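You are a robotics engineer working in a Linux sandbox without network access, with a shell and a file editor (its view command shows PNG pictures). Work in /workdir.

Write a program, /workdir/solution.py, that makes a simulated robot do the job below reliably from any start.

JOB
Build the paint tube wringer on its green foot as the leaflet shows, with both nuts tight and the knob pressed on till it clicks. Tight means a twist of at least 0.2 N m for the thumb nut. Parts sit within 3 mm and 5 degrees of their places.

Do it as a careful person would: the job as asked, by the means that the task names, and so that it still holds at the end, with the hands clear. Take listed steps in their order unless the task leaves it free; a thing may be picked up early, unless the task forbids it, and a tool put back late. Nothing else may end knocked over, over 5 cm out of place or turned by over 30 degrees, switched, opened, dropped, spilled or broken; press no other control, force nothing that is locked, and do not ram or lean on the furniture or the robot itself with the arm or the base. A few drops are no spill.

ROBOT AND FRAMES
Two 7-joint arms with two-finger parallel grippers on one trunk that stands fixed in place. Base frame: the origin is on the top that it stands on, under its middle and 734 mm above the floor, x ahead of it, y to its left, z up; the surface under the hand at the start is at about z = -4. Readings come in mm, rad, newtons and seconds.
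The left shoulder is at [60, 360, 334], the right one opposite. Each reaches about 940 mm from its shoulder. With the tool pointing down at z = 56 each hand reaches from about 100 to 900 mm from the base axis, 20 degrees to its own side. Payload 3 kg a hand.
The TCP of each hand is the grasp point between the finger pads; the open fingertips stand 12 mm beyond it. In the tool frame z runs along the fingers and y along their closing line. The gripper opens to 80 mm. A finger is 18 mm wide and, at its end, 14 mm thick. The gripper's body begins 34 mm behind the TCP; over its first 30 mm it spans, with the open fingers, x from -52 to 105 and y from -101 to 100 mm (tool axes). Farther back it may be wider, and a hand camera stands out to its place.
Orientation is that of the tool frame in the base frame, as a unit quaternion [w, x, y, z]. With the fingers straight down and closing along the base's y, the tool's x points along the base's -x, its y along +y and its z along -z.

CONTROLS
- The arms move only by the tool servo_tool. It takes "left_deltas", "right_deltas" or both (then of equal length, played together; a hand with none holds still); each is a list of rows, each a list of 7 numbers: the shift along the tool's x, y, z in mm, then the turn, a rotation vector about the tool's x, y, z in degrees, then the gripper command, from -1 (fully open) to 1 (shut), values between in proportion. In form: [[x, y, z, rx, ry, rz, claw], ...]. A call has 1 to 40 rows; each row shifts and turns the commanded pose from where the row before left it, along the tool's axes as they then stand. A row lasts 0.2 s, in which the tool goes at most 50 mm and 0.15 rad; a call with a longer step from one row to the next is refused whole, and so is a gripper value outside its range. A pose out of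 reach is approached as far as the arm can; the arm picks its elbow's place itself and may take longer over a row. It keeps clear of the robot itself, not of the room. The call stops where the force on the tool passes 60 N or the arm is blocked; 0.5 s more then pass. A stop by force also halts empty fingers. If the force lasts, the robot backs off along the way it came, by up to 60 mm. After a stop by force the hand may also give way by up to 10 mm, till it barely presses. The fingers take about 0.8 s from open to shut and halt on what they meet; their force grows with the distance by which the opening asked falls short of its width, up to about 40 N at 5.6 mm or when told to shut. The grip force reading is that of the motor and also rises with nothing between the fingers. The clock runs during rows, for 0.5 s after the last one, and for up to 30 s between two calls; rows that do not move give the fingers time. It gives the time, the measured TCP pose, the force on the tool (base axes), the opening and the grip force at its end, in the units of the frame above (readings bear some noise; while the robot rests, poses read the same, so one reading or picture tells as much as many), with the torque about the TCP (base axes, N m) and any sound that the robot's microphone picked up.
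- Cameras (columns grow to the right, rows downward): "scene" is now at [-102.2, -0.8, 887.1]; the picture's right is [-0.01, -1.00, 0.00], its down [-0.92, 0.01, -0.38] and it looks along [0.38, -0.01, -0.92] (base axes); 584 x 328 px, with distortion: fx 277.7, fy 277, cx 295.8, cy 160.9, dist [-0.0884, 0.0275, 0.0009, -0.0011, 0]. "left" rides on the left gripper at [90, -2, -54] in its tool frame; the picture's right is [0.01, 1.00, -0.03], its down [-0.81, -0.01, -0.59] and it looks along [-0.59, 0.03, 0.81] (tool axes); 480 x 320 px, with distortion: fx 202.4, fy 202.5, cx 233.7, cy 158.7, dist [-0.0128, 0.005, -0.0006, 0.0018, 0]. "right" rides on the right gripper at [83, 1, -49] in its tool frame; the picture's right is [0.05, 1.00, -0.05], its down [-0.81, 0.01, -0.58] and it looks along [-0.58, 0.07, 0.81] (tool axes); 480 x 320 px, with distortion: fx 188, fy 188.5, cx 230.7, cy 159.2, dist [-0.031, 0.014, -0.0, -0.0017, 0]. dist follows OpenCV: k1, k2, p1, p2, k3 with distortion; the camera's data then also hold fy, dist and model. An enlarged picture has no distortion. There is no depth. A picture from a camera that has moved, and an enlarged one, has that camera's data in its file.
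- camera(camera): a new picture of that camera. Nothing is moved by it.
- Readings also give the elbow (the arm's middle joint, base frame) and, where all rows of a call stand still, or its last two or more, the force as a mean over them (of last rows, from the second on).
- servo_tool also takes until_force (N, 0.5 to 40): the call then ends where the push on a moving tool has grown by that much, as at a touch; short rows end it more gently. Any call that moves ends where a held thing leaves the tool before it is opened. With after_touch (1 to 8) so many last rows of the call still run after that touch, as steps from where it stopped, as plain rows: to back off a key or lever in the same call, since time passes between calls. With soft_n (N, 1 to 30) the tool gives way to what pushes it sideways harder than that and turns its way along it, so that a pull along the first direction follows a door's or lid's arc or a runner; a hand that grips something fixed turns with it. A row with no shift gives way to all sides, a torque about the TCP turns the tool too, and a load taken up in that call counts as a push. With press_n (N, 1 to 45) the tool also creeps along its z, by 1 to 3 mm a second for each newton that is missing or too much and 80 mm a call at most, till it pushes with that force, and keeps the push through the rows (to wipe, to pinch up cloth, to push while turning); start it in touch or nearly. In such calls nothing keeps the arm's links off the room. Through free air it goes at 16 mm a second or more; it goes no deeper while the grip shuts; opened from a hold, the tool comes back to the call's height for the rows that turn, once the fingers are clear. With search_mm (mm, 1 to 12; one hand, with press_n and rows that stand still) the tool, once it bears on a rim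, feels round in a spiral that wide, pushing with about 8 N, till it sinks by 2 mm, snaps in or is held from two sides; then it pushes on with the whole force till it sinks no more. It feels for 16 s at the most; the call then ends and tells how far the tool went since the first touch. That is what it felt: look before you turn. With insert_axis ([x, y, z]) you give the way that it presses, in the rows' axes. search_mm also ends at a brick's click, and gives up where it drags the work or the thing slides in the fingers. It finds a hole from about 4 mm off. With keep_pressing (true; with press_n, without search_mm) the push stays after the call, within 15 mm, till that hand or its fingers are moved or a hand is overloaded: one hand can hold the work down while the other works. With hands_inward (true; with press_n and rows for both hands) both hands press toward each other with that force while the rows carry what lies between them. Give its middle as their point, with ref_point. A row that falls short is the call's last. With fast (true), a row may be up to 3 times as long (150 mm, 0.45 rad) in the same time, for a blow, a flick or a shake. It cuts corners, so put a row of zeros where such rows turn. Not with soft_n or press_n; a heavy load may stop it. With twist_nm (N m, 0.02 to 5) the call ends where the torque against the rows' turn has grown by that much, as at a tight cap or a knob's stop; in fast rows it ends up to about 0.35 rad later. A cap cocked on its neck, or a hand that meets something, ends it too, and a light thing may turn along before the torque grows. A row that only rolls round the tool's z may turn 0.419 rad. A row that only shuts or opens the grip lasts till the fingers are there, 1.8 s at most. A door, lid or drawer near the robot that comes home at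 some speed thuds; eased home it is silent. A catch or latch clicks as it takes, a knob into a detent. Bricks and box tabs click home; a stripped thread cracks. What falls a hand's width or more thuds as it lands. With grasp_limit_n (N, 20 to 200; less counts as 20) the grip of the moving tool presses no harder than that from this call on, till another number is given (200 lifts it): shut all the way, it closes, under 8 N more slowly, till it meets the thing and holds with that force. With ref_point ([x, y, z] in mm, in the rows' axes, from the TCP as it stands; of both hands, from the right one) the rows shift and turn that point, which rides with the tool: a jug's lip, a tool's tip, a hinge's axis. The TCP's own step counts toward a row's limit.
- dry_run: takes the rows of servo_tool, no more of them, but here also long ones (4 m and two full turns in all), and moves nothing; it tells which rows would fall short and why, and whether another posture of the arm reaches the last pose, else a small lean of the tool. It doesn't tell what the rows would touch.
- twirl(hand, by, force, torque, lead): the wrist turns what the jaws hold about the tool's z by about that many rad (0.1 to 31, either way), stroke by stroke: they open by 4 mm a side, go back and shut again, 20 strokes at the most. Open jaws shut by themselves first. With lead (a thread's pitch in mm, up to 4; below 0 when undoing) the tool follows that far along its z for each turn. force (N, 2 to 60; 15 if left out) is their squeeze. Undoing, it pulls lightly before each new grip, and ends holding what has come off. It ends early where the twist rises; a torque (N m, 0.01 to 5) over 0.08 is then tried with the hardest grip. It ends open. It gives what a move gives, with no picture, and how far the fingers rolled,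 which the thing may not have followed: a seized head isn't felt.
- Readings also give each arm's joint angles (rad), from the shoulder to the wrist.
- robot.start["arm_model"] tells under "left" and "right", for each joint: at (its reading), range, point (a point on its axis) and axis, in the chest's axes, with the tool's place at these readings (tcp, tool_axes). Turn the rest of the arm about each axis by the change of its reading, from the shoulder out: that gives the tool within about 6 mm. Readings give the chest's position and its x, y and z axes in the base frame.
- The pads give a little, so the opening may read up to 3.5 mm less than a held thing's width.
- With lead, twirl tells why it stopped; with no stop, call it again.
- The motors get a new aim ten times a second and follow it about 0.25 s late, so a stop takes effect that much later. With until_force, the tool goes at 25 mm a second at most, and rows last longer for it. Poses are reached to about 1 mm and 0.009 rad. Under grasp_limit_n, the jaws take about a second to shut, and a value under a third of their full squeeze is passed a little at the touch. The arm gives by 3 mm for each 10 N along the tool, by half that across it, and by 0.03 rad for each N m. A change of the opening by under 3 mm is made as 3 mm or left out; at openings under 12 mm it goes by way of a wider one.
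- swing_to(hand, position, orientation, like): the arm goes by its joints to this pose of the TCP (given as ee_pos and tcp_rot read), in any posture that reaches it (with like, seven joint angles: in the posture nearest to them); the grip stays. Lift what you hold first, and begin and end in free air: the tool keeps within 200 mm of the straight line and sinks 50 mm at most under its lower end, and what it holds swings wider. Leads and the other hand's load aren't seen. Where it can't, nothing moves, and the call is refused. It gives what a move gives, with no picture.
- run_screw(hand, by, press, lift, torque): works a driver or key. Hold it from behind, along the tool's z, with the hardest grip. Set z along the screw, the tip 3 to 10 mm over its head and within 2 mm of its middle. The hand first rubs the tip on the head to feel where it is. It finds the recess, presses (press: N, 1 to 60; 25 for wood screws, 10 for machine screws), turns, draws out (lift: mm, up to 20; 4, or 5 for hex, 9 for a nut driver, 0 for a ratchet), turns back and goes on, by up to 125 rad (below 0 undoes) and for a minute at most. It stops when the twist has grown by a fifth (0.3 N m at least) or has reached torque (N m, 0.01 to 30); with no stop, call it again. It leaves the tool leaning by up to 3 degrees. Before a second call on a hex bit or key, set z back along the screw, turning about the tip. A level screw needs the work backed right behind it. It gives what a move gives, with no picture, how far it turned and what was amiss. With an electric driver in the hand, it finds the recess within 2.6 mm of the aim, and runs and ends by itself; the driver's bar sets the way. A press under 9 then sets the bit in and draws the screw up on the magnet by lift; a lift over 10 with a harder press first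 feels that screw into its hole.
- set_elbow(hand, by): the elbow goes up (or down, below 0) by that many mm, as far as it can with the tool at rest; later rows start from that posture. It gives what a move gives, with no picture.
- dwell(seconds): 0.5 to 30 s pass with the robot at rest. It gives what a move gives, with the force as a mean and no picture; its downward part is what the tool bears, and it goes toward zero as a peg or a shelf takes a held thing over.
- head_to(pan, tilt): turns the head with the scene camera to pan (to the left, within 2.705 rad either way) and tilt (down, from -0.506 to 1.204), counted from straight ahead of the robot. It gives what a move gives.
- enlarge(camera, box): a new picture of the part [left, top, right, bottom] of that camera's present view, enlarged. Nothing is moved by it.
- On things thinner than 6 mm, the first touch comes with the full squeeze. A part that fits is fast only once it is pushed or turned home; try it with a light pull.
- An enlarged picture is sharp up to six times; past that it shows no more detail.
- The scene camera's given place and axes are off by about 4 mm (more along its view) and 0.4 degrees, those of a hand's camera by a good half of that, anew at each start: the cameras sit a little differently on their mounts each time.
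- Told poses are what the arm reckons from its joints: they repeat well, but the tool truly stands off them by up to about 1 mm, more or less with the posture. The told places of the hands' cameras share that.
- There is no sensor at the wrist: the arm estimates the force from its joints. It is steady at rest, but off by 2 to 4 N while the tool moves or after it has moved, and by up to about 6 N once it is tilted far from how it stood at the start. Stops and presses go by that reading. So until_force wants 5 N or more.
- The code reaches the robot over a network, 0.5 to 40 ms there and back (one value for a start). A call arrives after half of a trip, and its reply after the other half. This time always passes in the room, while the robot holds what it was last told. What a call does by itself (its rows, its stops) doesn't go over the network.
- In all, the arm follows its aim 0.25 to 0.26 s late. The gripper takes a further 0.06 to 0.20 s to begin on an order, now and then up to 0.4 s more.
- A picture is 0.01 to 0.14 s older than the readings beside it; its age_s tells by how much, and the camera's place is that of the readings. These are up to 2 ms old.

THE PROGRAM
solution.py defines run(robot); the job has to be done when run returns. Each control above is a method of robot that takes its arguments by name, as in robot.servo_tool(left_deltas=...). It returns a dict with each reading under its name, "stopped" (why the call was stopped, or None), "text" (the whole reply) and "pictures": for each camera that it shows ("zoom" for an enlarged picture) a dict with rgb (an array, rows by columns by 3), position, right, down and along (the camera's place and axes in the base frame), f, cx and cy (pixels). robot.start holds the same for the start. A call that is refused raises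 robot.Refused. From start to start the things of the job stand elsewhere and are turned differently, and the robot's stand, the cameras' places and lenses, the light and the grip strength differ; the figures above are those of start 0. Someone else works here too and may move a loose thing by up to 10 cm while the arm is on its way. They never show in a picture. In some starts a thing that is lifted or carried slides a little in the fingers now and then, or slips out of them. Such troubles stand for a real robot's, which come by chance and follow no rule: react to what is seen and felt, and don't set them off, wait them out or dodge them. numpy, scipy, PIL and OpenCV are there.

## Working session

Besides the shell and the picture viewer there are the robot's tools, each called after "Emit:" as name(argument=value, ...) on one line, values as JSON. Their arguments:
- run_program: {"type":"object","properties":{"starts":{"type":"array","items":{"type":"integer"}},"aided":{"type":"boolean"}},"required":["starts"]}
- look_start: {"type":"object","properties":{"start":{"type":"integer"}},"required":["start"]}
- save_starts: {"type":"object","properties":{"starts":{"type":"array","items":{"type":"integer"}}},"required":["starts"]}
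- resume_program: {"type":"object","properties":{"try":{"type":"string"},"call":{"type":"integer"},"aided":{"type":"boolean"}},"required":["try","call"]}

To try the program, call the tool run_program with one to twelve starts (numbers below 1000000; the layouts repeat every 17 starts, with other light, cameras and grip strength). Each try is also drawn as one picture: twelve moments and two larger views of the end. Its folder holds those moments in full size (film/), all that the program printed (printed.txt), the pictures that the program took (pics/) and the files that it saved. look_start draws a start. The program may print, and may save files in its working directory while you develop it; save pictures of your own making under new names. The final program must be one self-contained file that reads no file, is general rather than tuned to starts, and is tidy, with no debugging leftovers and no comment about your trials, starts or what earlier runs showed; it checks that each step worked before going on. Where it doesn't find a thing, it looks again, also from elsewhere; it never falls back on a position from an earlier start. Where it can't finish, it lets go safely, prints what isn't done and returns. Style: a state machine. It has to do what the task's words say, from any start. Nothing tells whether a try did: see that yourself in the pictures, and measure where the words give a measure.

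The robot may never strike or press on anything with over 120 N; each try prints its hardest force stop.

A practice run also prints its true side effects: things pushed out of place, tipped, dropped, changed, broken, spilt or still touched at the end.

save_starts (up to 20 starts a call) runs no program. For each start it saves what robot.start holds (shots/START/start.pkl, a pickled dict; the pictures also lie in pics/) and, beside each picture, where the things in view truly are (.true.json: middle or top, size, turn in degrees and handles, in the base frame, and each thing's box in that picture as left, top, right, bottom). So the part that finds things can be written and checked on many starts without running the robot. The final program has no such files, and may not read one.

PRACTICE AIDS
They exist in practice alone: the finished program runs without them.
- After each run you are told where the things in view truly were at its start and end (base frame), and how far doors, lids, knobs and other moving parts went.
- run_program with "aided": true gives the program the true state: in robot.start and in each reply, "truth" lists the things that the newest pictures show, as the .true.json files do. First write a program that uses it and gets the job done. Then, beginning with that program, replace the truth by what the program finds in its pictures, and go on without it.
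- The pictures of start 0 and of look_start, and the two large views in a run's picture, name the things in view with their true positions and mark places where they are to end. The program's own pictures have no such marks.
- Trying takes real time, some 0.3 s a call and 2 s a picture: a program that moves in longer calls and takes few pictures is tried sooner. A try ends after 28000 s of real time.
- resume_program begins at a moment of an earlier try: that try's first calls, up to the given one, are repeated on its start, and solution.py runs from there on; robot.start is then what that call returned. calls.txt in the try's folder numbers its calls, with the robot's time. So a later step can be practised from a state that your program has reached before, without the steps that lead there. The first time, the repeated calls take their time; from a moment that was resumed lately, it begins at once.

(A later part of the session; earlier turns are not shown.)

```bash
cd /workdir; wc -l src/*.py; cat src/k_job.py
```

```text
   230 src/a_geom.py
   190 src/b_parts.py
   194 src/c_vision.py
   105 src/e_arm.py
   162 src/f_robot.py
   122 src/g_room.py
   215 src/h_sight.py
   323 src/i_plan.py
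   634 src/k_job.py
    65 src/zz_dev.py
  2240 total


# ---------------------------------------------------------------------------------------- the job

PARTS_WITHIN = 570.0    # of the foot
MOST_HITCHES = 15       # for one part
EASY = 8.0              # a plan that costs less than this needs no detour
MOST_SHIFTS = 6         # of parts to free spots, for one part
DITHER = (0.0, 0.0, 1.3, -1.3)      # sideways, for each try at a seat with the same grip


class Hitch(Exception):
    """A step did not work out."""


class Job:
    """The state machine. Each state is a method that returns the next one; a hitch leads to `recover`."""

    def __init__(self, robot):
        self.robot = robot
        self.room = Room([Hand(robot, name) for name in HANDS])
        self.head = None
        self.hand = self.room.hands[0]
        self.plan = self.thing = None
        self.seat = None            # where the thing is to go; None while it is only being put aside
        self.onward = None          # plans the way there
        self.reach = None           # the straight approach at hand
        self.target = None          # the thing's pose at the end of it
        self.grip = None            # the thing's pose in the tool frame, while it is held
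        self.first_view = None      # of the thing, from the start of the approach
        self.is_fast = False        # the nut's twist has been felt, or the knob's click heard
        self.way_back = None        # where the tool is in the open again, while it is close to things
        self.last_seen = None       # where a missing thing was
        self.failed = None          # the state in which the latest hitch came
        self.hitches = self.misses = self.shifts = 0

    def run(self, state):
        while state:
            trace(self, state)  # DEV
            try:
                state = state()
            except (Hitch, self.robot.Refused) as hitch:
                print(f"Hitch: {hitch}.")
                self.hitches += 1
                self.failed = self.failed if state == self.recover else state
                state = self.recover if self.hitches <= MOST_HITCHES else self.give_up

    # ---- states that find the kit

    def prepare(self):
        self.robot.head_to(pan=0.0, tilt=1.0)
        self.head = Camera(self.robot, "scene", self.robot.camera(camera="scene")["pictures"]["scene"])
        for hand in self.room.hands:
            hand.move(nudged(hand.aim, max(400 - hand.pose[2, 3], 0) * Z), 200)
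            self.park(hand)
            hand.rest()
            hand.handicap = 0.0 if hand.calibrate() else 6.0
            print('   handicap', hand.handicap, ps(hand.camera.error))  # DEV
        return self.seek_foot

    def seek_foot(self):
        room = self.room
        for swivel in (PARKED[0], -1.6):
            for hand in room.hands:
                hand.parked = np.array([swivel, *PARKED[1:]])
                self.park(hand)
            room.foot = find_foot(room, self.head.look, Overview(room, self.head.look()))
            if room.foot:
                break
        else:
            raise Hitch("the green foot is not to be seen")
        for hand in room.hands:
            in_the_way = hand.side * room.foot.place[1] > 190
            hand.parked = np.array([-1.6, *PARKED[1:]]) if in_the_way else PARKED
            self.park(hand)
        room.leaflet = find_leaflet(room, self.head.look)
        return self.measure_foot

    def measure_foot(self):
        """Measures the foot from several sides. How far it seems to sink as the hand rises tells the kit's scale."""
        room, foot = self.room, self.room.foot
        eyes, poses = [], []
        seeds = [nudged(foot.pose, up * Z, angle * DEG * Z) for up in (-8, -4, 0, 4, 8) for angle in (-2, 0, 2)]
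        for hand in self.vantages(foot.place + 40 * Z, 220):
            low = hand.look(foot.corners(), 12)
            if not hand.move(nudged(hand.aim, 100 * Z), 150):
                continue
            views = [low, hand.look(foot.corners(), 12)]
            found = [match(foot, view, [seeds], 20, doubts(8, 1.5)) for view in views]
            for view, (_, pose) in zip(views, found): note('foot', Thing(FOOT, pose, foot.scale), [view], old=foot.pose)  # DEV
            if all(score > LEAST_SUPPORT for score, _ in found):
                eyes += [view.eye for view in views]
                poses += [pose for _, pose in found]
            if len(eyes) == 6:
                break
        if not eyes:
            raise Hitch("the foot could not be measured")
        eyes, rays = np.array(eyes), np.array(poses)[:, :3, 3] - eyes
        risen, sunk = eyes[1::2] - eyes[::2], rays[::2] - rays[1::2]
        growth = np.sum(risen * sunk) / np.sum(sunk * sunk)
        yaw = np.mean([turn_between(foot.pose, pose)[2] for pose in poses])
        print('   scales', (1000 * foot.scale * np.sum(risen * sunk, 1) / np.sum(sunk * sunk, 1)), *(eyes + growth * rays)[::2])  # DEV
        room.scale = foot.scale * growth
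        place = (eyes + growth * rays)[::2].mean(0)
        room.foot = Thing(FOOT, nudged(foot.pose, place - foot.place, yaw * Z), room.scale)
        room.table = room.foot.bottom(room.foot.pose)
        return self.true_up_head

    def true_up_head(self):
        """Finds the head camera's error from where it sees the foot."""
        head, foot = self.head, self.room.foot
        self.park_both()
        view = head.look(foot.corners(), 25)
        view = view.behind(self.room.blockers(view.eye, foot))
        score, pose = match(foot, view, [[foot.pose]], 20, doubts((5, 5, 0), 0))
        note('head', Thing(FOOT, pose, foot.scale), [view], self.room.table, foot.pose)  # DEV
        if score > LEAST_SUPPORT:
            head.error = inverse(head.told) @ foot.pose @ inverse(pose) @ head.told @ head.error
        return self.survey

    def survey(self):
        """Looks for the parts from the head."""
        room = self.room
        self.park_both()
        room.clutter = []
        for ahead, left in itertools.product((130, -130), (260, -260)):
            middle = room.foot.place + (ahead, left, 0)
            overview = Overview(room, self.head.look([middle - (150, 340, 0), middle + (150, 340, 0)]))
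            overview.keep_within(room.foot.place, PARTS_WITHIN)
            overview.leave_out(room.decoys)
            scan(room, self.head.look, overview)
            room.clutter += overview.clutter()
        return self.search if room.missing() else self.choose

    def search(self):
        """Looks for the missing parts with the hands, first where the head can't see."""
        room, eye = self.room, self.head.told[:3, 3]
        grid = room.grid(PARTS_WITHIN, 40)
        grid = grid[gaps(grid[:, None] + 15 * Z, room.stand + room.leaflet) > -10]
        odds = np.where(in_sight(eye, grid, room.blockers(eye), 15), 0.1, 1.0)
        odds /= 1 + (np.linalg.norm(grid - room.foot.place, axis=1) / 450) ** 8
        if self.last_seen is not None:
            odds += 9 * (np.linalg.norm(grid[:, :2] - self.last_seen[:2], axis=1) < 150)
        while room.missing() and odds.any():
            near = np.linalg.norm(grid[:, None] - grid, axis=2) < 150
            best = np.argmax(near @ odds * (odds > 0))
            if any(self.vantages(grid[best], 300, (20, 36))):
                view = self.scan_around(grid[best], 280)
                odds[view.behind(room.blockers(view.eye)).shows(grid, 20) & near[best]] = 0
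            odds[np.linalg.norm(grid - grid[best], axis=1) < 60] = 0
        kind = room.open_seats()[0].kind
        if not room.loose(kind):
            room.decoys, self.hitches = [], self.hitches + 4
            raise Hitch(f"no {kind.name} is to be found")
        return self.choose

    # ---- states that fetch a part

    def choose(self):
        """Plans the next part's way to its seat. Parts that are or will be hard to get at go to a free spot first."""
        room = self.room
        if not room.open_seats():
            return self.finish
        seat = room.open_seats()[0]
        things = room.loose(seat.kind)
        if not things:
            return self.survey
        for thing in room.loose():
            if not thing.may_wait and distance(thing.pose, room.foot.pose) < 200:
                thing.may_wait = True
                later, its_seat = room.at_turn_of(thing)
                direct = self.plan_mounting(later, [thing], its_seat, EASY)
                if self.adopt_detour(later, [thing], its_seat, direct):
                    return self.approach
        direct = self.plan_mounting(room, things, seat)
        if not direct:
            things += [other for other in room.loose() if other not in things
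                       and any(distance(other.pose, thing.pose) < 110 for thing in things)]
        if self.adopt_detour(room, things, seat, direct):
            return self.approach
        if not direct:
            return self.reconsider
        self.adopt(direct, seat, self.mounting(seat))
        return self.approach

    def reconsider(self):
        """Takes a close look at parts that seem out of every hand's reach."""
        kind = self.room.open_seats()[0].kind
        for hand in self.room.hands:
            hand.barred = []
        for thing in self.room.loose(kind):
            if thing in self.room.things and any(self.vantages(thing.place, 200)):
                self.look_round(thing)
        self.hitches += 2
        raise Hitch(f"no hand can get at the {kind.name}")

    def approach(self):
        plan, hand = self.plan, self.plan.hand
        self.take_turn(hand)
        self.thing.failed_grasps.append((hand, plan.reach.pose))
        self.go_to(plan.reach)
        hand.set_jaws(plan.grasp.opening)
        return self.inspect

    def inspect(self):
        """Measures the thing and its neighbours from close by, as any of them may have been moved."""
        hand, thing = self.hand, self.thing
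        self.first_view = self.look_round(thing)
        if not self.first_view:
            raise Hitch(f"the {thing.kind.name} is not where it was")
        reach = Planner(self.room, hand, thing).picking(self.plan.grasp)
        if not reach or distance(reach.start, hand.pose) > 40 or angle_between(reach.start, hand.pose) > 20 * DEG:
            if not self.hitches:
                thing.failed_grasps.pop()
            raise Hitch(f"the {thing.kind.name} needs another grasp")
        self.reach, self.way_back = reach, hand.aim
        return self.grasp

    def grasp(self):
        hand, thing, grasp = self.hand, self.thing, self.plan.grasp
        if distance(self.reach.start, hand.pose) > 6:
            self.move(self.reach.start, 70)
        self.move(nudged(self.reach.pose, 24 * unit(self.reach.way_out)), 70)
        view = self.look_at(thing, 6)
        old = thing.pose  # DEV
        seeds = nearer_and_farther(thing.pose, self.first_view)
        _, thing.pose = best_fit(thing.shape, seeds, [self.first_view, view], doubts(3, (1, 1, 3)), reach=2.0)
        note('near', thing, [view], old=old)  # DEV
        if support(thing.shape, thing.pose, [view], slack=0.5) < 0.35:
            raise Hitch(f"the {thing.kind.name} has moved")
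        self.move(thing.pose @ inverse(grasp.before), 25, until_force=10)
        hand.set_jaws(0)
        if not -3.5 < hand.width - grasp.width < 2.5:
            hand.set_jaws(grasp.opening)
            raise Hitch(f"the jaws missed the {thing.kind.name}")
        self.grip, self.misses, self.is_fast = inverse(hand.pose) @ hand.aim @ grasp.after, 0, False
        self.way_back = nudged(hand.aim, self.reach.way_out)
        if thing.way is None:
            self.move(nudged(hand.aim, 5 * Z), 25)
        thing.way = None
        self.back_out()
        return self.carry

    def carry(self):
        self.measure_grip()
        self.reach = self.onward(Planner(self.room, self.hand, self.thing), self.grip, self.plan.grasp.width)
        if not self.reach or (self.seat and self.misses == len(DITHER)):
            self.seat, self.onward = None, self.setting_down(self.thing)
            self.hand.handicap += self.misses / 2
            raise Hitch(f"the {self.thing.kind.name} has to be taken anew")
        self.target = self.reach.pose @ self.grip
        self.go_to(self.reach)
        return self.align if self.seat else self.set_down

    def set_down(self):
        hand, thing = self.hand, self.thing
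        self.measure_grip()
        self.way_back = hand.aim
        height = thing.bottom(thing.pose) - self.room.table
        self.move(nudged(hand.aim, (18 - height) * Z), 70)
        hand.move(nudged(hand.aim, -18.5 * Z), 15, until_force=6)
        self.release()
        self.back_out()
        self.shifts += 1
        thing.failed_grasps = []
        if not relocate(self.room, thing, hand.look):
            self.lose(thing)
        return self.choose

    # ---- states that fit a part

    def align(self):
        """Lines the thing up with its seat, both seen by the same camera from the same place."""
        room, hand, seat = self.room, self.hand, self.seat
        hand.rest()
        self.measure_grip()
        dither = DITHER[self.misses] * unit(np.cross(hand.pose[:3, 1], room.way(seat)))
        self.target = self.thing.turned_like(self.foot_error() @ nudged(self.target, dither), self.thing.pose)
        end = self.target @ inverse(self.grip)
        if Planner(room, hand, self.thing).tool_gap([end], hand.width) < -2:
            self.miss("has slid in the fingers")
        self.way_back = nudged(end, self.reach.way_out)
        self.move(nudged(end, self.reach.way_out - (HOVER - 5) * room.way(seat)), 40)
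        return {NUT: self.start_nut, KNOB: self.press_knob}.get(seat.kind, self.lower)

    def lower(self):
        """Lowers the thing into its seat, or so far down the posts that it slides the rest of the way."""
        seat, thing, goal = self.seat, self.thing, self.room.goal(self.seat)
        self.advance(-0.7, 15, 12)
        if self.short_of_target() > 3 and self.jaws_hold():
            if seat.may_slide or self.short_of_target() > 26:
                self.straighten()
            else:
                self.hand.feel_in(-Z, 7)
            self.advance(-0.7, 15, 12)
        self.measure_grip()
        print('   lowered', ps(inverse(self.target) @ self.thing.pose), self.hand.force)  # DEV
        height = np.clip(thing.place[2], goal[2, 3], goal[2, 3] + seat.may_slide * self.room.scale)
        if not thing.is_near(nudged(self.target, (height - self.target[2, 3]) * Z), 4.5, 6):
            self.miss("caught on its way down")
        self.release()
        return self.check

    def start_nut(self):
        """Lowers the nut over its stud as far as the thread."""
        self.advance(2, 8, 6)
        if self.short_of_target() > 9 and self.jaws_hold():
< truncated 14 characters >lf.hand.feel_in(-Z, 5)
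            print('   felt', self.short_of_target(), self.hand.force)  # DEV
        self.measure_grip()
        if self.short_of_target() > 10:
            self.miss("did not go over its stud")
        self.release()
        return self.tighten

    def tighten(self):
        """Screws the nut down. One that went tight before it was down is first backed off."""
        room = self.room
        self.back_out()
        ways = [(hand, Planner(room, hand, self.thing).twirling(self.seat)) for hand in room.hands]
        ways = [(reach.cost + hand.handicap + 4 * (hand is not self.hand), hand, reach) for hand, reach in ways if reach]
        if not ways:
            raise Hitch(f"no hand can stand upright over the {self.seat.name}")
        _, hand, reach = min(ways, key=lambda way: way[0])
        self.take_turn(hand)
        self.go_to(reach)
        hand.set_jaws(NUT_OPENING)
        pose, self.way_back = self.foot_error() @ reach.pose, reach.start
        for angle in [-10] * self.is_fast + [31] * 5:
            self.move(pose, 25, until_force=12)
            stop = hand.twirl(angle, 15 + 2 * self.hitches)
            print('   at', hand.pose[:3, 3] - pose[:3, 3], turn_between(pose, hand.pose) / DEG)  # DEV
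            pose = nudged(pose, rotation=turn_between(pose, hand.pose) * Z)
            self.way_back = nudged(pose, reach.way_out)
            hand.set_jaws(NUT_OPENING)
            if stop and angle > 0:
                break
        twist = re.search(r"(\d+\.\d+) N m", stop or "")
        self.is_fast = float(twist[1]) >= LEAST_TORQUE if twist else "torque asked for" in (stop or "")
        return self.check

    def press_knob(self):
        hand = self.hand
        hand.clicked = False
        self.advance(8, 8, 8)
        if self.jaws_hold():
            hand.feel_in(-self.room.way(self.seat), 10)
        print('   felt', self.short_of_target(), hand.force, hand.clicked)  # DEV
        for speed in (8, 16):
            if not hand.clicked and self.short_of_target() < 12 and self.jaws_hold():
                hand.move(hand.pose)
                self.advance(-16, speed, 40)
        if not hand.clicked:
            self.miss("did not click home")
        self.is_fast = True
        hand.move(hand.pose)
        self.release()
        return self.check

    def check(self):
        """Sees that the thing sits in its place, from other sides too if it doesn't seem to."""
        thing, goal, sightings = self.thing, self.room.goal(self.seat), []
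        self.back_out()
        thing.pose = goal
        for _ in itertools.chain([self.hand], itertools.islice(self.vantages(goal[:3, 3], 200, (50, 36)), 4)):
            score, pose = self.see_seated(self.seat.travel * self.room.scale if sightings else 10)
            sightings.append((score, pose))
            if score > LEAST_SUPPORT and thing.is_near(pose, 2.8, 4.5):
                if self.is_fast or thing.kind not in (NUT, KNOB):
                    return self.accept
                break
        thing.support, thing.pose = best_of(sightings)
        return self.reject

    def accept(self):
        self.thing.seat = self.seat
        self.hitches = self.shifts = 0
        for hand in self.room.hands:
            hand.barred = []
        return self.choose

    def reject(self):
        """The thing counts as loose again, or as missing."""
        self.thing.way, self.thing.failed_grasps = self.room.way(self.seat), []
        if self.thing.support < LEAST_SUPPORT:
            self.lose(self.thing)
        raise Hitch(f"the {self.seat.name} is not fast in its place")

    # ---- states that end the job or deal with a hitch

    def recover(self):
        """Draws the hand back into the open and tells where to take the job up again."""
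        self.back_out()
        self.hand.rest()
        if self.failed == self.measure_foot:
            return self.seek_foot
        if self.failed in (self.prepare, self.seek_foot, self.true_up_head, self.tighten, self.check):
            return self.failed
        if self.failed == self.reject and self.thing in self.room.loose(NUT):
            return self.tighten
        if self.grip is None:
            return self.choose
        if self.jaws_hold():
            return self.carry
        self.grip = None
        if self.failed in (self.lower, self.start_nut, self.press_knob):
            return self.check
        self.lose(self.thing)
        return self.survey

    def finish(self):
        self.park_both()
        print("The wringer is built.")

    def give_up(self):
        for step in (self.back_out, self.put_aside, self.put_straight_down, self.park_both):
            with contextlib.suppress(Hitch, self.robot.Refused):
                step()
        print("Not done:", ", ".join(seat.name for seat in self.room.open_seats()) or "parking the arms")

    # ---- planning steps

    def mounting(self, seat):
        return functools.partial(Planner.mounting, seat=seat)

    def setting_down(self, thing):
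        spots = free_spots(self.room, thing, self.head.told[:3, 3])
        return functools.partial(Planner.setting_down, spots=spots[:3 + self.hitches // 2])

    def least_gap(self):
        """How close to things a planned hand may come; closer once the easier ways have failed."""
        return 1.5 if self.hitches < 3 else 0.4

    def plan_mounting(self, room, things, seat, enough=0.0):
        return best_plan(room, things, self.mounting(seat), self.least_gap(), enough)

    def adopt_detour(self, room, things, seat, direct):
        """Adopts a plan to put one of the things on a free spot, if that is clearly easier than the direct plan."""
        if (direct and direct.cost < EASY) or self.shifts >= MOST_SHIFTS:
            return False
        for thing in things:
            onward = self.setting_down(thing)
            first = best_plan(self.room, [thing], onward, self.least_gap())
            if first and direct:
                after, moved = room.with_moved(thing, first.onward.pose @ first.grasp.after)
                second = self.plan_mounting(after, [moved], seat, first.cost)
                if not second or max(first.cost, second.cost) + 5 > direct.cost:
                    continue
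            if first:
                self.adopt(first, None, onward)
                return True
        return False

    def adopt(self, plan, seat, onward):
        self.plan, self.thing, self.seat, self.onward = plan, plan.thing, seat, onward

    # ---- seeing steps

    def vantages(self, place, *how):
        """Takes each hand in turn to different sides from which to look at the place, the easiest first."""
        found = [(hand, reach) for hand in self.room.hands for reach in Planner(self.room, hand).lookouts(place, *how)]
        done, failures = [], 0
        for hand, reach in sorted(found, key=lambda pair: pair[0].handicap + pair[1].cost):
            side = unit((reach.pose @ hand.mount)[:2, 3] - place[:2])
            if failures < 4 and all(side @ other < 0.3 for by, other in done if by is hand):
                self.take_turn(hand)
                try:
                    self.go_to(reach)
                except Hitch:
                    failures += 1
                    continue
                hand.set_jaws(WIDE_OPEN)
                done.append((hand, side))
                yield hand

    def look_at(self, thing, margin, points=None):
        view = self.hand.look(thing.corners() if points is None else points, margin)
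        return view.behind(self.room.blockers(view.eye, thing))

    def sees(self, thing):
        camera = self.hand.camera
        eye = camera.told[:3, 3]
        return all(map(camera.covers, thing.corners())) and in_sight(
            eye, thing.corners(), self.room.blockers(eye, thing) + self.hand.in_view()).mean() > 0.7

    def look_round(self, thing):
        """Brings the scene near the thing up to date; gives the view of the thing, or None if it is gone."""
        room, views = self.room, {}
        for other in room.loose():
            if other is thing or (distance(other.pose, thing.pose) < 110 + other.radius and self.sees(other)):
                views[other] = relocate(room, other, self.hand.look)
                if not views[other]:
                    self.lose(other)
                    room.decoys += other.solids() if other.support < GOOD_SUPPORT else []
        self.scan_around(thing.place, 170)
        return views[thing] if thing in room.things else None

    def scan_around(self, place, radius):
        overview = Overview(self.room, self.hand.look())
        overview.leave_out(self.hand.in_view())
        overview.keep_within(place, radius)
        scan(self.room, self.hand.look, overview)
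        return overview.view

    def lose(self, thing):
        self.room.things.remove(thing)
        self.last_seen = thing.place

    def jaws_hold(self):
        return self.hand.width > 0.4 * self.plan.grasp.width

    def measure_grip(self):
        """Sees how the thing sits in the fingers. If that can't be made out, the grip is taken to be as it was."""
        hand, thing = self.hand, self.thing
        thing.pose = hand.pose @ self.grip
        if not self.jaws_hold():
            raise Hitch(f"the {thing.kind.name} slipped out of the fingers")
        view = self.look_at(thing, 12)
        score, pose = locate_held(thing, hand.pose, view)
        note('held', Thing(thing.kind, pose, thing.scale), [view], hand.width - self.plan.grasp.width, thing.pose)  # DEV
        if score > 0.8 * LEAST_SUPPORT:
            thing.pose, self.grip = pose, inverse(hand.pose) @ pose

    def see_seated(self, span):
        """The best sighting of the thing in its seat, or up to that far out of it, or the wrong way round."""
        thing, way, error = self.thing, self.room.way(self.seat), self.foot_error()
        view = self.look_at(thing, 15, np.vstack([thing.corners(), thing.corners() + span * way]))
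        seated, doubt = error @ self.room.goal(self.seat), doubts(0.4 + 2 * np.abs(way), 1)
        seeds = [nudged(seated, out * way) @ turn(flip * X) for out in np.arange(0, span, 2) for flip in (0, math.pi)]
        seeds = slide(thing.shape, seeds, view, 1, normal=view.pose[:3, 2], count=5)
        score, pose = best_fit(thing.shape, seeds, [view], doubt, reach=2.0)
        score, pose = best_of([best_fit(thing.shape, [seated], [view], doubt, reach=2.0), (score - 0.08, pose)])
        note('check', Thing(thing.kind, pose, thing.scale), [view], old=seated)  # DEV
        return score, inverse(error) @ pose

    def foot_error(self):
        """The shift and turn by which this hand, from where it is, sees the seat's mouth off its known place."""
        room, foot = self.room, self.room.foot
        mouth = nudged(room.goal(self.seat), self.seat.travel * room.scale * room.way(self.seat))
        views = [self.look_at(foot, 5), self.look_at(foot, 35, [room.goal(self.seat)[:3, 3], mouth[:3, 3]])]
        seen, _ = fit(foot.shape, foot.pose, views, doubts(1.0, 0.2), 2.0)
        note('foot', Thing(FOOT, seen, foot.scale), views, old=foot.pose)  # DEV
        if support(foot.shape, seen, views) < LEAST_SUPPORT:
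            return np.eye(4)
        step = apply(seen @ inverse(foot.pose), mouth[:3, 3]) - mouth[:3, 3]
        return nudged(mouth, step, turn_between(foot.pose, seen) * Z) @ inverse(mouth)

    def short_of_target(self):
        return ((self.hand.pose @ self.grip)[:3, 3] - self.target[:3, 3]) @ self.room.way(self.seat)

    # ---- moving steps

    def move(self, pose, speed, **options):
        if not self.hand.move(pose, speed, **options):
            raise Hitch("the hand was stopped on its way")

    def advance(self, short, speed, force):
        """Moves the held thing till it is that far short of its target, or meets that force."""
        step = (short - self.short_of_target()) * self.room.way(self.seat)
        self.hand.move(nudged(self.hand.aim, step), speed, until_force=force)
        print('   advanced', round(self.short_of_target(), 1), self.hand.force)  # DEV

    def straighten(self):
        """Eases the held thing back a little and brings it in line with its target again."""
        way = self.room.way(self.seat)
        self.hand.move(nudged(self.hand.aim, 5 * way), 25)
        self.measure_grip()
        self.hand.move(nudged(self.target, self.short_of_target() * way) @ inverse(self.grip), 10, until_force=12)

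    def release(self):
        self.thing.pose, self.grip = self.hand.pose @ self.grip, None
        self.hand.set_jaws(self.plan.grasp.width + JAW_PLAY)
        self.way_back = nudged(self.hand.aim, self.reach.way_out)

    def back_out(self):
        pose, self.way_back = self.way_back, None
        if pose is not None and not self.hand.move(pose, 70):
            self.move(pose, 40)

    def put_aside(self):
        if self.grip is not None:
            self.seat, self.onward = None, self.setting_down(self.thing)
            self.carry()
            self.set_down()

    def put_straight_down(self):
        hand, start = self.hand, self.hand.aim
        if self.grip is not None and self.jaws_hold():
            height = self.thing.bottom(hand.pose @ self.grip) - self.room.table
            hand.move(nudged(start, -height * Z), 25, until_force=8)
            hand.set_jaws(hand.width + JAW_PLAY)
            hand.move(start, 50)
        self.grip = None

    def go_to(self, reach):
        hand = self.hand
        if distance(hand.pose, reach.start) < 15 and angle_between(hand.pose, reach.start) < 10 * DEG:
            self.move(reach.start, 70)
        else:
            self.travel(hand, reach.posture, reach.start)

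    def take_turn(self, hand):
        """Makes this the working hand, with the other one out of its way."""
        self.park(self.room.other(hand))
        self.hand = hand

    def park(self, hand):
        if np.abs(hand.posture - hand.parked).max() > 0.2:
            self.travel(hand, hand.parked)

    def park_both(self):
        self.park(self.hand)
        self.park(self.room.other(self.hand))

    def travel(self, hand, posture, pose=None):
        grip = self.grip if hand is self.hand else None
        route = Planner(self.room, hand, None if grip is None else self.thing).route(posture, grip)
        if route is None:
            hand.barred += [] if pose is None else [posture]
            raise Hitch("there is no free way for the arm")
        for stop in route:
            arrived = hand.swing(stop, pose if stop is route[-1] else None)
            if grip is not None:
                self.thing.pose = hand.pose @ grip
                if not self.jaws_hold():
                    raise Hitch(f"the {self.thing.kind.name} slipped out of the fingers")
            if not arrived:
                hand.barred += [] if pose is None and stop is route[-1] else [stop]
                raise Hitch("the arm did not go the planned way")


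def run(robot):
    job = Job(robot)
    job.run(job.prepare)
```

```bash
cd /workdir; cat src/i_plan.py
```

```text
# ---------------------------------------------------------------------------------------- planning

JAW_PLAY = 10.0     # by this the open jaws are wider than the part
PAD_MIDDLE = 2.85   # beyond the TCP
HOVER = 22.0        # a part is lined up this far from the posts or the shaft
TWIRL_HEIGHT = 10.0  # of the TCP over a seated nut's middle: the pads reach the nut all the way down its thread
NUT_OPENING = 38.0
LEANS = np.array([0, -15, 15, -21, -26, -31, 30, 38, 44, 49, 54]) * DEG
GRIPPER_BALLS = np.vstack([balls((0, -75, -68), (0, 75, -68), 42, 4), [(92, 0, -65, 30)]])
JOINT_LEVERS = np.array([450, 450, 300, 400, 200, 220, 100])


@dataclass
class Reach:
    """A way to a pose of the tool: by the joints to `start`, in `posture`, and straight on from there."""
    pose: np.ndarray
    start: np.ndarray
    posture: np.ndarray
    cost: float

    @property
    def way_out(self):
        return self.start[:3, 3] - self.pose[:3, 3]


@dataclass
class Grasp:
    """A way to take a thing: its pose in the tool frame before and after the jaws shut, and their openings."""
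    before: np.ndarray
    after: np.ndarray
    opening: float
    width: float
    cost: float


@dataclass
class Plan:
    """How a hand comes to a thing, takes it and brings it on."""
    hand: Hand
    thing: Thing
    grasp: Grasp
    reach: Reach
    onward: Reach
    cost: float


def lean_of(tool):
    return math.acos(np.clip(-tool[2, 2], -1, 1))


def grasps(thing):
    """The ways to take the thing as it lies. A thin one may be taken askew, for the jaws turn it straight."""
    kind, axes, half = thing.kind, thing.pose[:3, :3].T, thing.half
    upright = 2 if kind.is_round else int(np.abs(axes[:, 2]).argmax())
    up = axes[upright] * np.sign(axes[upright, 2])
    if not kind.is_round:
        closings = [(float(half[k] < 20), axes[k], half[k]) for k in range(3) if k != upright and half[k] < 33]
    elif up[2] > 0.7:
        closings = [(0.0, math.cos(a) * axes[0] + math.sin(a) * axes[1], half[0]) for a in np.arange(6) * 30 * DEG]
    else:
        level = unit(np.cross(axes[2], Z))
        upright, up = 0, np.cross(level, axes[2])
        closings = [(4 * abs(a), math.cos(a) * level + math.sin(a) * up, half[0]) for a in (0, -15 * DEG, 15 * DEG)]
    middle = apply(thing.pose, (0, 0, kind.grip_z * thing.scale))
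    top = half[upright] - (middle - thing.place) @ up
    for (cost, closing, across), sign, lean in itertools.product(closings, (1, -1), LEANS):
        ahead = unit(np.cross(up, sign * closing))
        tip = 1.8 + 8.8 * (math.cos(lean) + 0.8 * abs(math.sin(lean))) + (across + 19) * abs(closing @ up)
        square = frame(np.transpose([ahead, sign * closing, np.cross(ahead, sign * closing)]),
                       middle + up * max(0.0, top - kind.grip_depth, top - 2 * half[upright] + tip))
        leeway = min(0.45 * (half @ np.abs(axes @ ahead) if not kind.is_round else half[2 - upright]), 9)
        skews = np.array([0, 20, -20, 40, -40]) * DEG if across < 8 else [0]
        for aside, skew in itertools.product((0, leeway, -leeway), skews):
            before, after = (inverse(square @ shift(x=aside) @ turn(angle * Z) @ turn(lean * Y) @ shift(z=-PAD_MIDDLE))
                             @ thing.pose for angle in (skew, 0))
            yield Grasp(before, after, (2 * across + 18 * abs(math.sin(skew)) + JAW_PLAY) / math.cos(skew), 2 * across,
                        cost + 2.5 * abs(lean) + 3 * abs(aside) / half.max() + 6 * abs(skew))


class Planner:
    """Finds postures and paths for one hand and the thing that it deals with, while the other hand is parked."""

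    def __init__(self, room, hand, thing=None, least_gap=0.3):
        self.room, self.hand, self.arm, self.thing, self.least_gap = room, hand, hand.arm, thing, least_gap
        self.solids = room.solids(thing) + room.other(hand).solids(room.other(hand).parked)

    def tool_gap(self, poses, opening):
        """The gripper's least gap at these poses. Its fingers may come close to the table, its body may not."""
        fingers, body = self.hand.skin(round(opening), 6)
        points = np.array([apply(pose, np.vstack([fingers, body])) for pose in poses])
        heights = points[..., 2] - self.room.table
        over_table = -1.0 if heights.min() < -1 else 0.4 * heights[:, len(fingers):].min()
        return over_table if over_table < 0 else min(over_table, gaps(points, self.solids, far=25).min())

    def arm_gaps(self, postures):
        """For each posture, the least gap of the arm to the scene and of the gripper to its own arm."""
        links = self.arm.balls(postures)
        outer, inner = links[:, 7:], links[:, :13]
        body = moved_balls(self.arm.tool(postures), GRIPPER_BALLS)
        apart = np.linalg.norm(body[:, :, None, :3] - inner[:, None, :, :3], axis=3)
        return np.minimum.reduce([gaps(outer[..., :3], self.solids, outer[..., 3]),
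                                  (outer[..., 2] - outer[..., 3]).min(1) - self.room.table - 10,
                                  (apart - body[:, :, None, 3] - inner[:, None, :, 3]).min((1, 2)),
                                  *(200 * np.abs(postures - barred).max(1) - 40 for barred in self.hand.barred)])

    def posture(self, pose, like=None, pull=0.02):
        """The best free posture for the pose and its cost, or None and infinity."""
        postures = self.arm.postures(pose)
        if not len(postures):
            return None, math.inf
        like = self.hand.posture if like is None else like
        across = max(0.0, -self.hand.side * pose[1, 3] / 250)
        costs = self.arm.strain(postures) + pull * ((postures - like) ** 2).sum(1) + across ** 2
        best = np.argsort(costs)[:24]
        room = self.arm_gaps(postures[best])
        costs = np.where(room > 8, costs[best] + (40 - room) / 20, math.inf)
        return (postures[best[costs.argmin()]], costs.min()) if costs.min() < math.inf else (None, math.inf)

    def reach(self, pose, way, least, opening):
        """How to come to the pose straight from at least that far along `way`, or None."""
        gap = self.tool_gap([pose], opening)
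        posture, cost = self.posture(pose) if gap >= self.least_gap else (None, math.inf)
        if posture is None:
            return None
        length = next((least + more for more in range(0, 121, 15)
                       if self.tool_gap([nudged(pose, (least + more) * way)], opening) > 20 - more / 8), None)
        if length is None:
            return None
        gap = min(gap, self.tool_gap([nudged(pose, step * way) for step in np.arange(8, length, 10)], opening))
        start = nudged(pose, length * way)
        first, _ = self.posture(start, posture, 3.0)
        if gap < self.least_gap or first is None or np.abs(first - posture).max() > 0.9:
            return None
        return Reach(pose, start, first, cost + max(0, 10 - gap) ** 2 / 20)

    def picking(self, grasp):
        """How to come to that grasp and lift the thing, or None."""
        thing = self.thing
        pose = thing.pose @ inverse(grasp.before)
        lift, length = (Z, 65) if thing.way is None else (thing.way, STUD_TOP + HOVER)
        for way in (-pose[:3, 2], lift) if lean_of(pose) > 8 * DEG and thing.way is None else (lift,):
            reach = self.reach(pose, way, length, grasp.opening)
            if not reach:
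                continue
            steps = np.vstack([0 * lift, np.linspace(5 * lift, reach.way_out, 14)])
            lifted = gaps(thing.skin(thing.pose, 5) + steps[:, None], self.solids)
            if lifted.min() > min(lifted[0] - 0.7, self.least_gap):
                beside = [solid for solid in self.room.clutter if solid.gap(thing.place * (1, 1, 0)) > 0]
                gap = gaps(apply(pose, np.vstack(self.hand.skin(round(grasp.opening), 6))), beside, far=6)
                reach.cost += (6 - max(gap, 0)) / 3
                return reach
        return None

    def mounting(self, grip, width, seat):
        """The best way to bring the thing, held with that grip, to the seat, or None."""
        way, scale, best = self.room.way(seat), self.room.scale, None
        poses = [self.room.goal(seat) @ symmetry @ inverse(grip) for symmetry in seat.kind.symmetries]
        for pose in sorted(poses, key=lean_of):
            if lean_of(pose) > 100 * DEG or (best and best.cost < 2.5 * lean_of(pose)):
                break
            for short in np.arange(0, seat.may_slide * scale + 1, 3):
                end = nudged(pose, short * way)
                if short + 3 > seat.may_slide * scale or self.tool_gap([end], width + JAW_PLAY) > 3:
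                    reach = self.reach(end, way, seat.travel * scale + HOVER - short, width + JAW_PLAY)
                    if reach:
                        reach.cost += 2.5 * lean_of(pose) + short / 40
                        best = reach if not best or reach.cost < best.cost else best
                        break
        return best

    def twirling(self, seat):
        """The best way to stand upright over a nut with room to roll to and fro, or None."""
        place = self.room.goal(seat)[:3, 3] + TWIRL_HEIGHT * Z
        poses = [shift(*place) @ turn(yaw * DEG * Z) @ turn(math.pi * X) for yaw in range(0, 360, 20)]
        found = [reach for reach in (self.reach(pose, Z, 40, NUT_OPENING) for pose in poses) if reach]
        for reach in found:
            rolled = [reach.pose @ turn(angle * DEG * Z) for angle in (-50, -25, 25, 50)]
            reach.cost += max(0.0, 15 - self.tool_gap(rolled, NUT_OPENING)) / 2
        return min(found, key=lambda reach: reach.cost, default=None)

    def setting_down(self, grip, width, spots):
        """The best way to put the thing on one of the spots, as near to its usual side up as can be, or None."""
        thing = self.thing
        for rank, up in enumerate(thing.kind.ups):
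            rising = min(((grip @ symmetry)[:3, :3] @ up for symmetry in thing.kind.symmetries), key=lambda v: v[2])
            lean, hinge = math.acos(np.clip(-rising[2], -1, 1)), unit(np.cross(Z, rising))
            lies_flat = thing.half @ np.abs(up) == thing.half.min()
            for tilt in np.array([0, 14, 35][:2 + lies_flat]) * DEG:
                leaning = turn(math.pi * X) @ turn(max(lean - tilt, 0) * hinge)
                leaning = nudged(leaning, (self.room.table - thing.bottom(leaning @ grip)) * Z)
                poses = [nudged(leaning, (x, y, 0), yaw * DEG * Z)
                         for x, y in spots for yaw in range(0, 360, 45) if lean - tilt < 60 * DEG]
                found = [reach for reach in (self.reach(pose, Z, 65, width + JAW_PLAY) for pose in poses) if reach]
                if found:
                    least = min(reach.cost for reach in found)
                    best = next(reach for reach in found if reach.cost < least + 1)
                    best.cost += 8 * rank + 3 * tilt
                    return best
        return None

    def lookouts(self, target, away, slants=(36, 20)):
        """Reaches that point the camera at the target from that far and that many degrees off the vertical."""
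        found = []
        for slant, yaw in itertools.product(slants, range(0, 360, 30)):
            camera = shift(*target) @ turn(yaw * DEG * Z) @ turn((slant - 180) * DEG * X) @ shift(z=-away)
            pose = camera @ inverse(self.hand.mount)
            posture, cost = self.posture(pose, pull=0.1)
            if (posture is not None and self.tool_gap([pose], self.hand.width) > 20
                    and in_sight(camera[:3, 3], target[None], self.room.stand + self.room.leaflet, 20)[0]):
                found.append(Reach(pose, pose, posture, cost + slants.index(slant)))
        return sorted(found, key=lambda reach: reach.cost)

    def route(self, goal, grip=None):
        """Postures to swing through to reach the goal posture, or None. `grip` is the held thing's pose."""
        skin = np.vstack([*self.hand.skin(round(self.hand.width), 14),
                          *([] if grip is None else [self.thing.skin(grip, 8)])])

        def clearances(postures):
            tools = self.arm.tool(postures)
            points = np.einsum("nij,kj->nki", tools[:, :3, :3], skin) + tools[:, None, :3, 3]
            return np.minimum.reduce([gaps(points, self.solids), points[..., 2].min(1) - self.room.table - 30,
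                                      self.arm_gaps(postures) + 10]), tools[:, :3, 3]

        ends = np.array([self.hand.posture, goal])
        end_gaps, end_places = clearances(ends)

        def is_free(a, b):
            postures = np.linspace(a, b, 3 + math.ceil(np.abs(b - a) @ JOINT_LEVERS / 25))
            for some in (postures[2::5], postures):
                found, places = clearances(some)
                gone = np.linalg.norm(places[:, None] - end_places, axis=2)
                if (found < np.minimum((end_gaps - 6 + 0.08 * gone).min(1), 24)).any():
                    return False
            return True

        nodes, checked = list(ends), {}
        for batch in self.waypoints(ends):
            nodes += batch
            while True:
                lengths = np.linalg.norm(np.array(nodes)[:, None] - nodes, axis=2) + 0.3
                for pair in (pair for pair, free in checked.items() if not free):
                    lengths[pair] = lengths[pair[::-1]] = 0
                total, before = dijkstra(lengths, indices=1, return_predecessors=True)
                if np.isinf(total[0]):
                    break
                path = [0]
                while path[-1] != 1:
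                    path.append(before[path[-1]])
                for pair in zip(path, path[1:]):
                    if pair not in checked:
                        checked[pair] = is_free(nodes[pair[0]], nodes[pair[1]])
                    if not checked[pair]:
                        break
                else:
                    return [stop for a, b in zip(path, path[1:]) for stop in self.stages(nodes[a], nodes[b])]
        return None

    def waypoints(self, ends):
        """Batches of postures ever higher over the way between two postures, and then beside its ends."""
        def moved(postures, steps):
            found = [self.posture(nudged(pose, step), like, 1.0)[0]
                     for like, pose, step in zip(postures, self.arm.tool(postures), steps)]
            return [posture for posture in found if posture is not None]

        yield []
        between = np.linspace(*ends, 5)
        heights = self.arm.tool(between)[:, 2, 3] - self.room.table
        for height in (110, 180, 260, 360, 480):
            yield moved(between, np.outer(height - heights, Z))
        for far in (50, 120):
            steps = [far * np.array([math.cos(a), math.sin(a), 0.5]) for a in np.arange(8) * 45 * DEG]
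            yield [posture for step in steps for posture in moved(ends, [step, step])]
        yield [np.array([swivel, *PARKED[1:]]) for swivel in (-0.7, 0.0, 0.7)]

    def stages(self, a, b):
        """Splits a swing so that the tool goes nearly straight in each stage."""
        first, middle, last = self.arm.tool(np.linspace(a, b, 3))[:, :3, 3]
        bulge = middle - (first + last) / 2
        if np.linalg.norm(bulge) < 80 and bulge[2] > -30 and np.abs(b - a).max() < 2.5:
            return [b]
        return self.stages(a, (a + b) / 2) + self.stages((a + b) / 2, b)


def free_spots(room, thing, eye):
    """A few places near the foot where the table is seen to be bare, the best for the thing first."""
    grid = room.grid(330, 30)
    grid = grid[in_sight(eye, grid, room.blockers(eye), 10)]
    tall = gaps(grid[:, None] + 10 * Z, room.stand + room.leaflet + room.foot.solids(), far=110)
    any_gap = gaps(grid[:, None] + 10 * Z, room.solids() + room.clutter, far=thing.radius + 45) - thing.radius
    costs = np.linalg.norm(grid - thing.place, axis=1) / 12 - tall - 2 * any_gap
    spots = []
    for k in np.argsort(costs):
        if any_gap[k] > 15 and all(np.linalg.norm(grid[k, :2] - spot) > 100 for spot in spots):
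            spots.append(grid[k, :2])
    return spots[:3]


def best_plan(room, things, onward, least_gap, enough=0.0):
    """The best way to pick one of the things so that `onward(planner, grip, width)` finds a way on, or None."""
    options = []
    for thing, hand in itertools.product(things, room.hands):
        planner = Planner(room, hand, thing, least_gap)
        for grasp in grasps(thing):
            pose = thing.pose @ inverse(grasp.before)
            failures = sum(1 + 4 * (angle_between(pose, failed) < 25 * DEG)
                           for by, failed in thing.failed_grasps if by is hand)
            options.append((grasp.cost + hand.handicap + failures, grasp, planner))
    best, ways_on = None, {}
    for cost, grasp, planner in sorted(options, key=lambda option: option[0]):
        if best and best.cost < max(enough, cost + min(way.cost for way in ways_on.values() if way) + 0.5):
            break
        turned = grasp.after[:3, 2] if planner.thing.kind.is_round else grasp.after[:3, :3].ravel()
        key = (planner.hand, *np.round(10 * turned), *grasp.after[:3, 3].round())
        reach = planner.picking(grasp) if ways_on.get(key, True) else None
        if reach and key not in ways_on:
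            ways_on[key] = onward(planner, grasp.after, grasp.width)
        if reach and ways_on[key]:
            total = cost + reach.cost + ways_on[key].cost
            if not best or total < best.cost:
                best = Plan(planner.hand, planner.thing, grasp, reach, ways_on[key], total)
    return best
```

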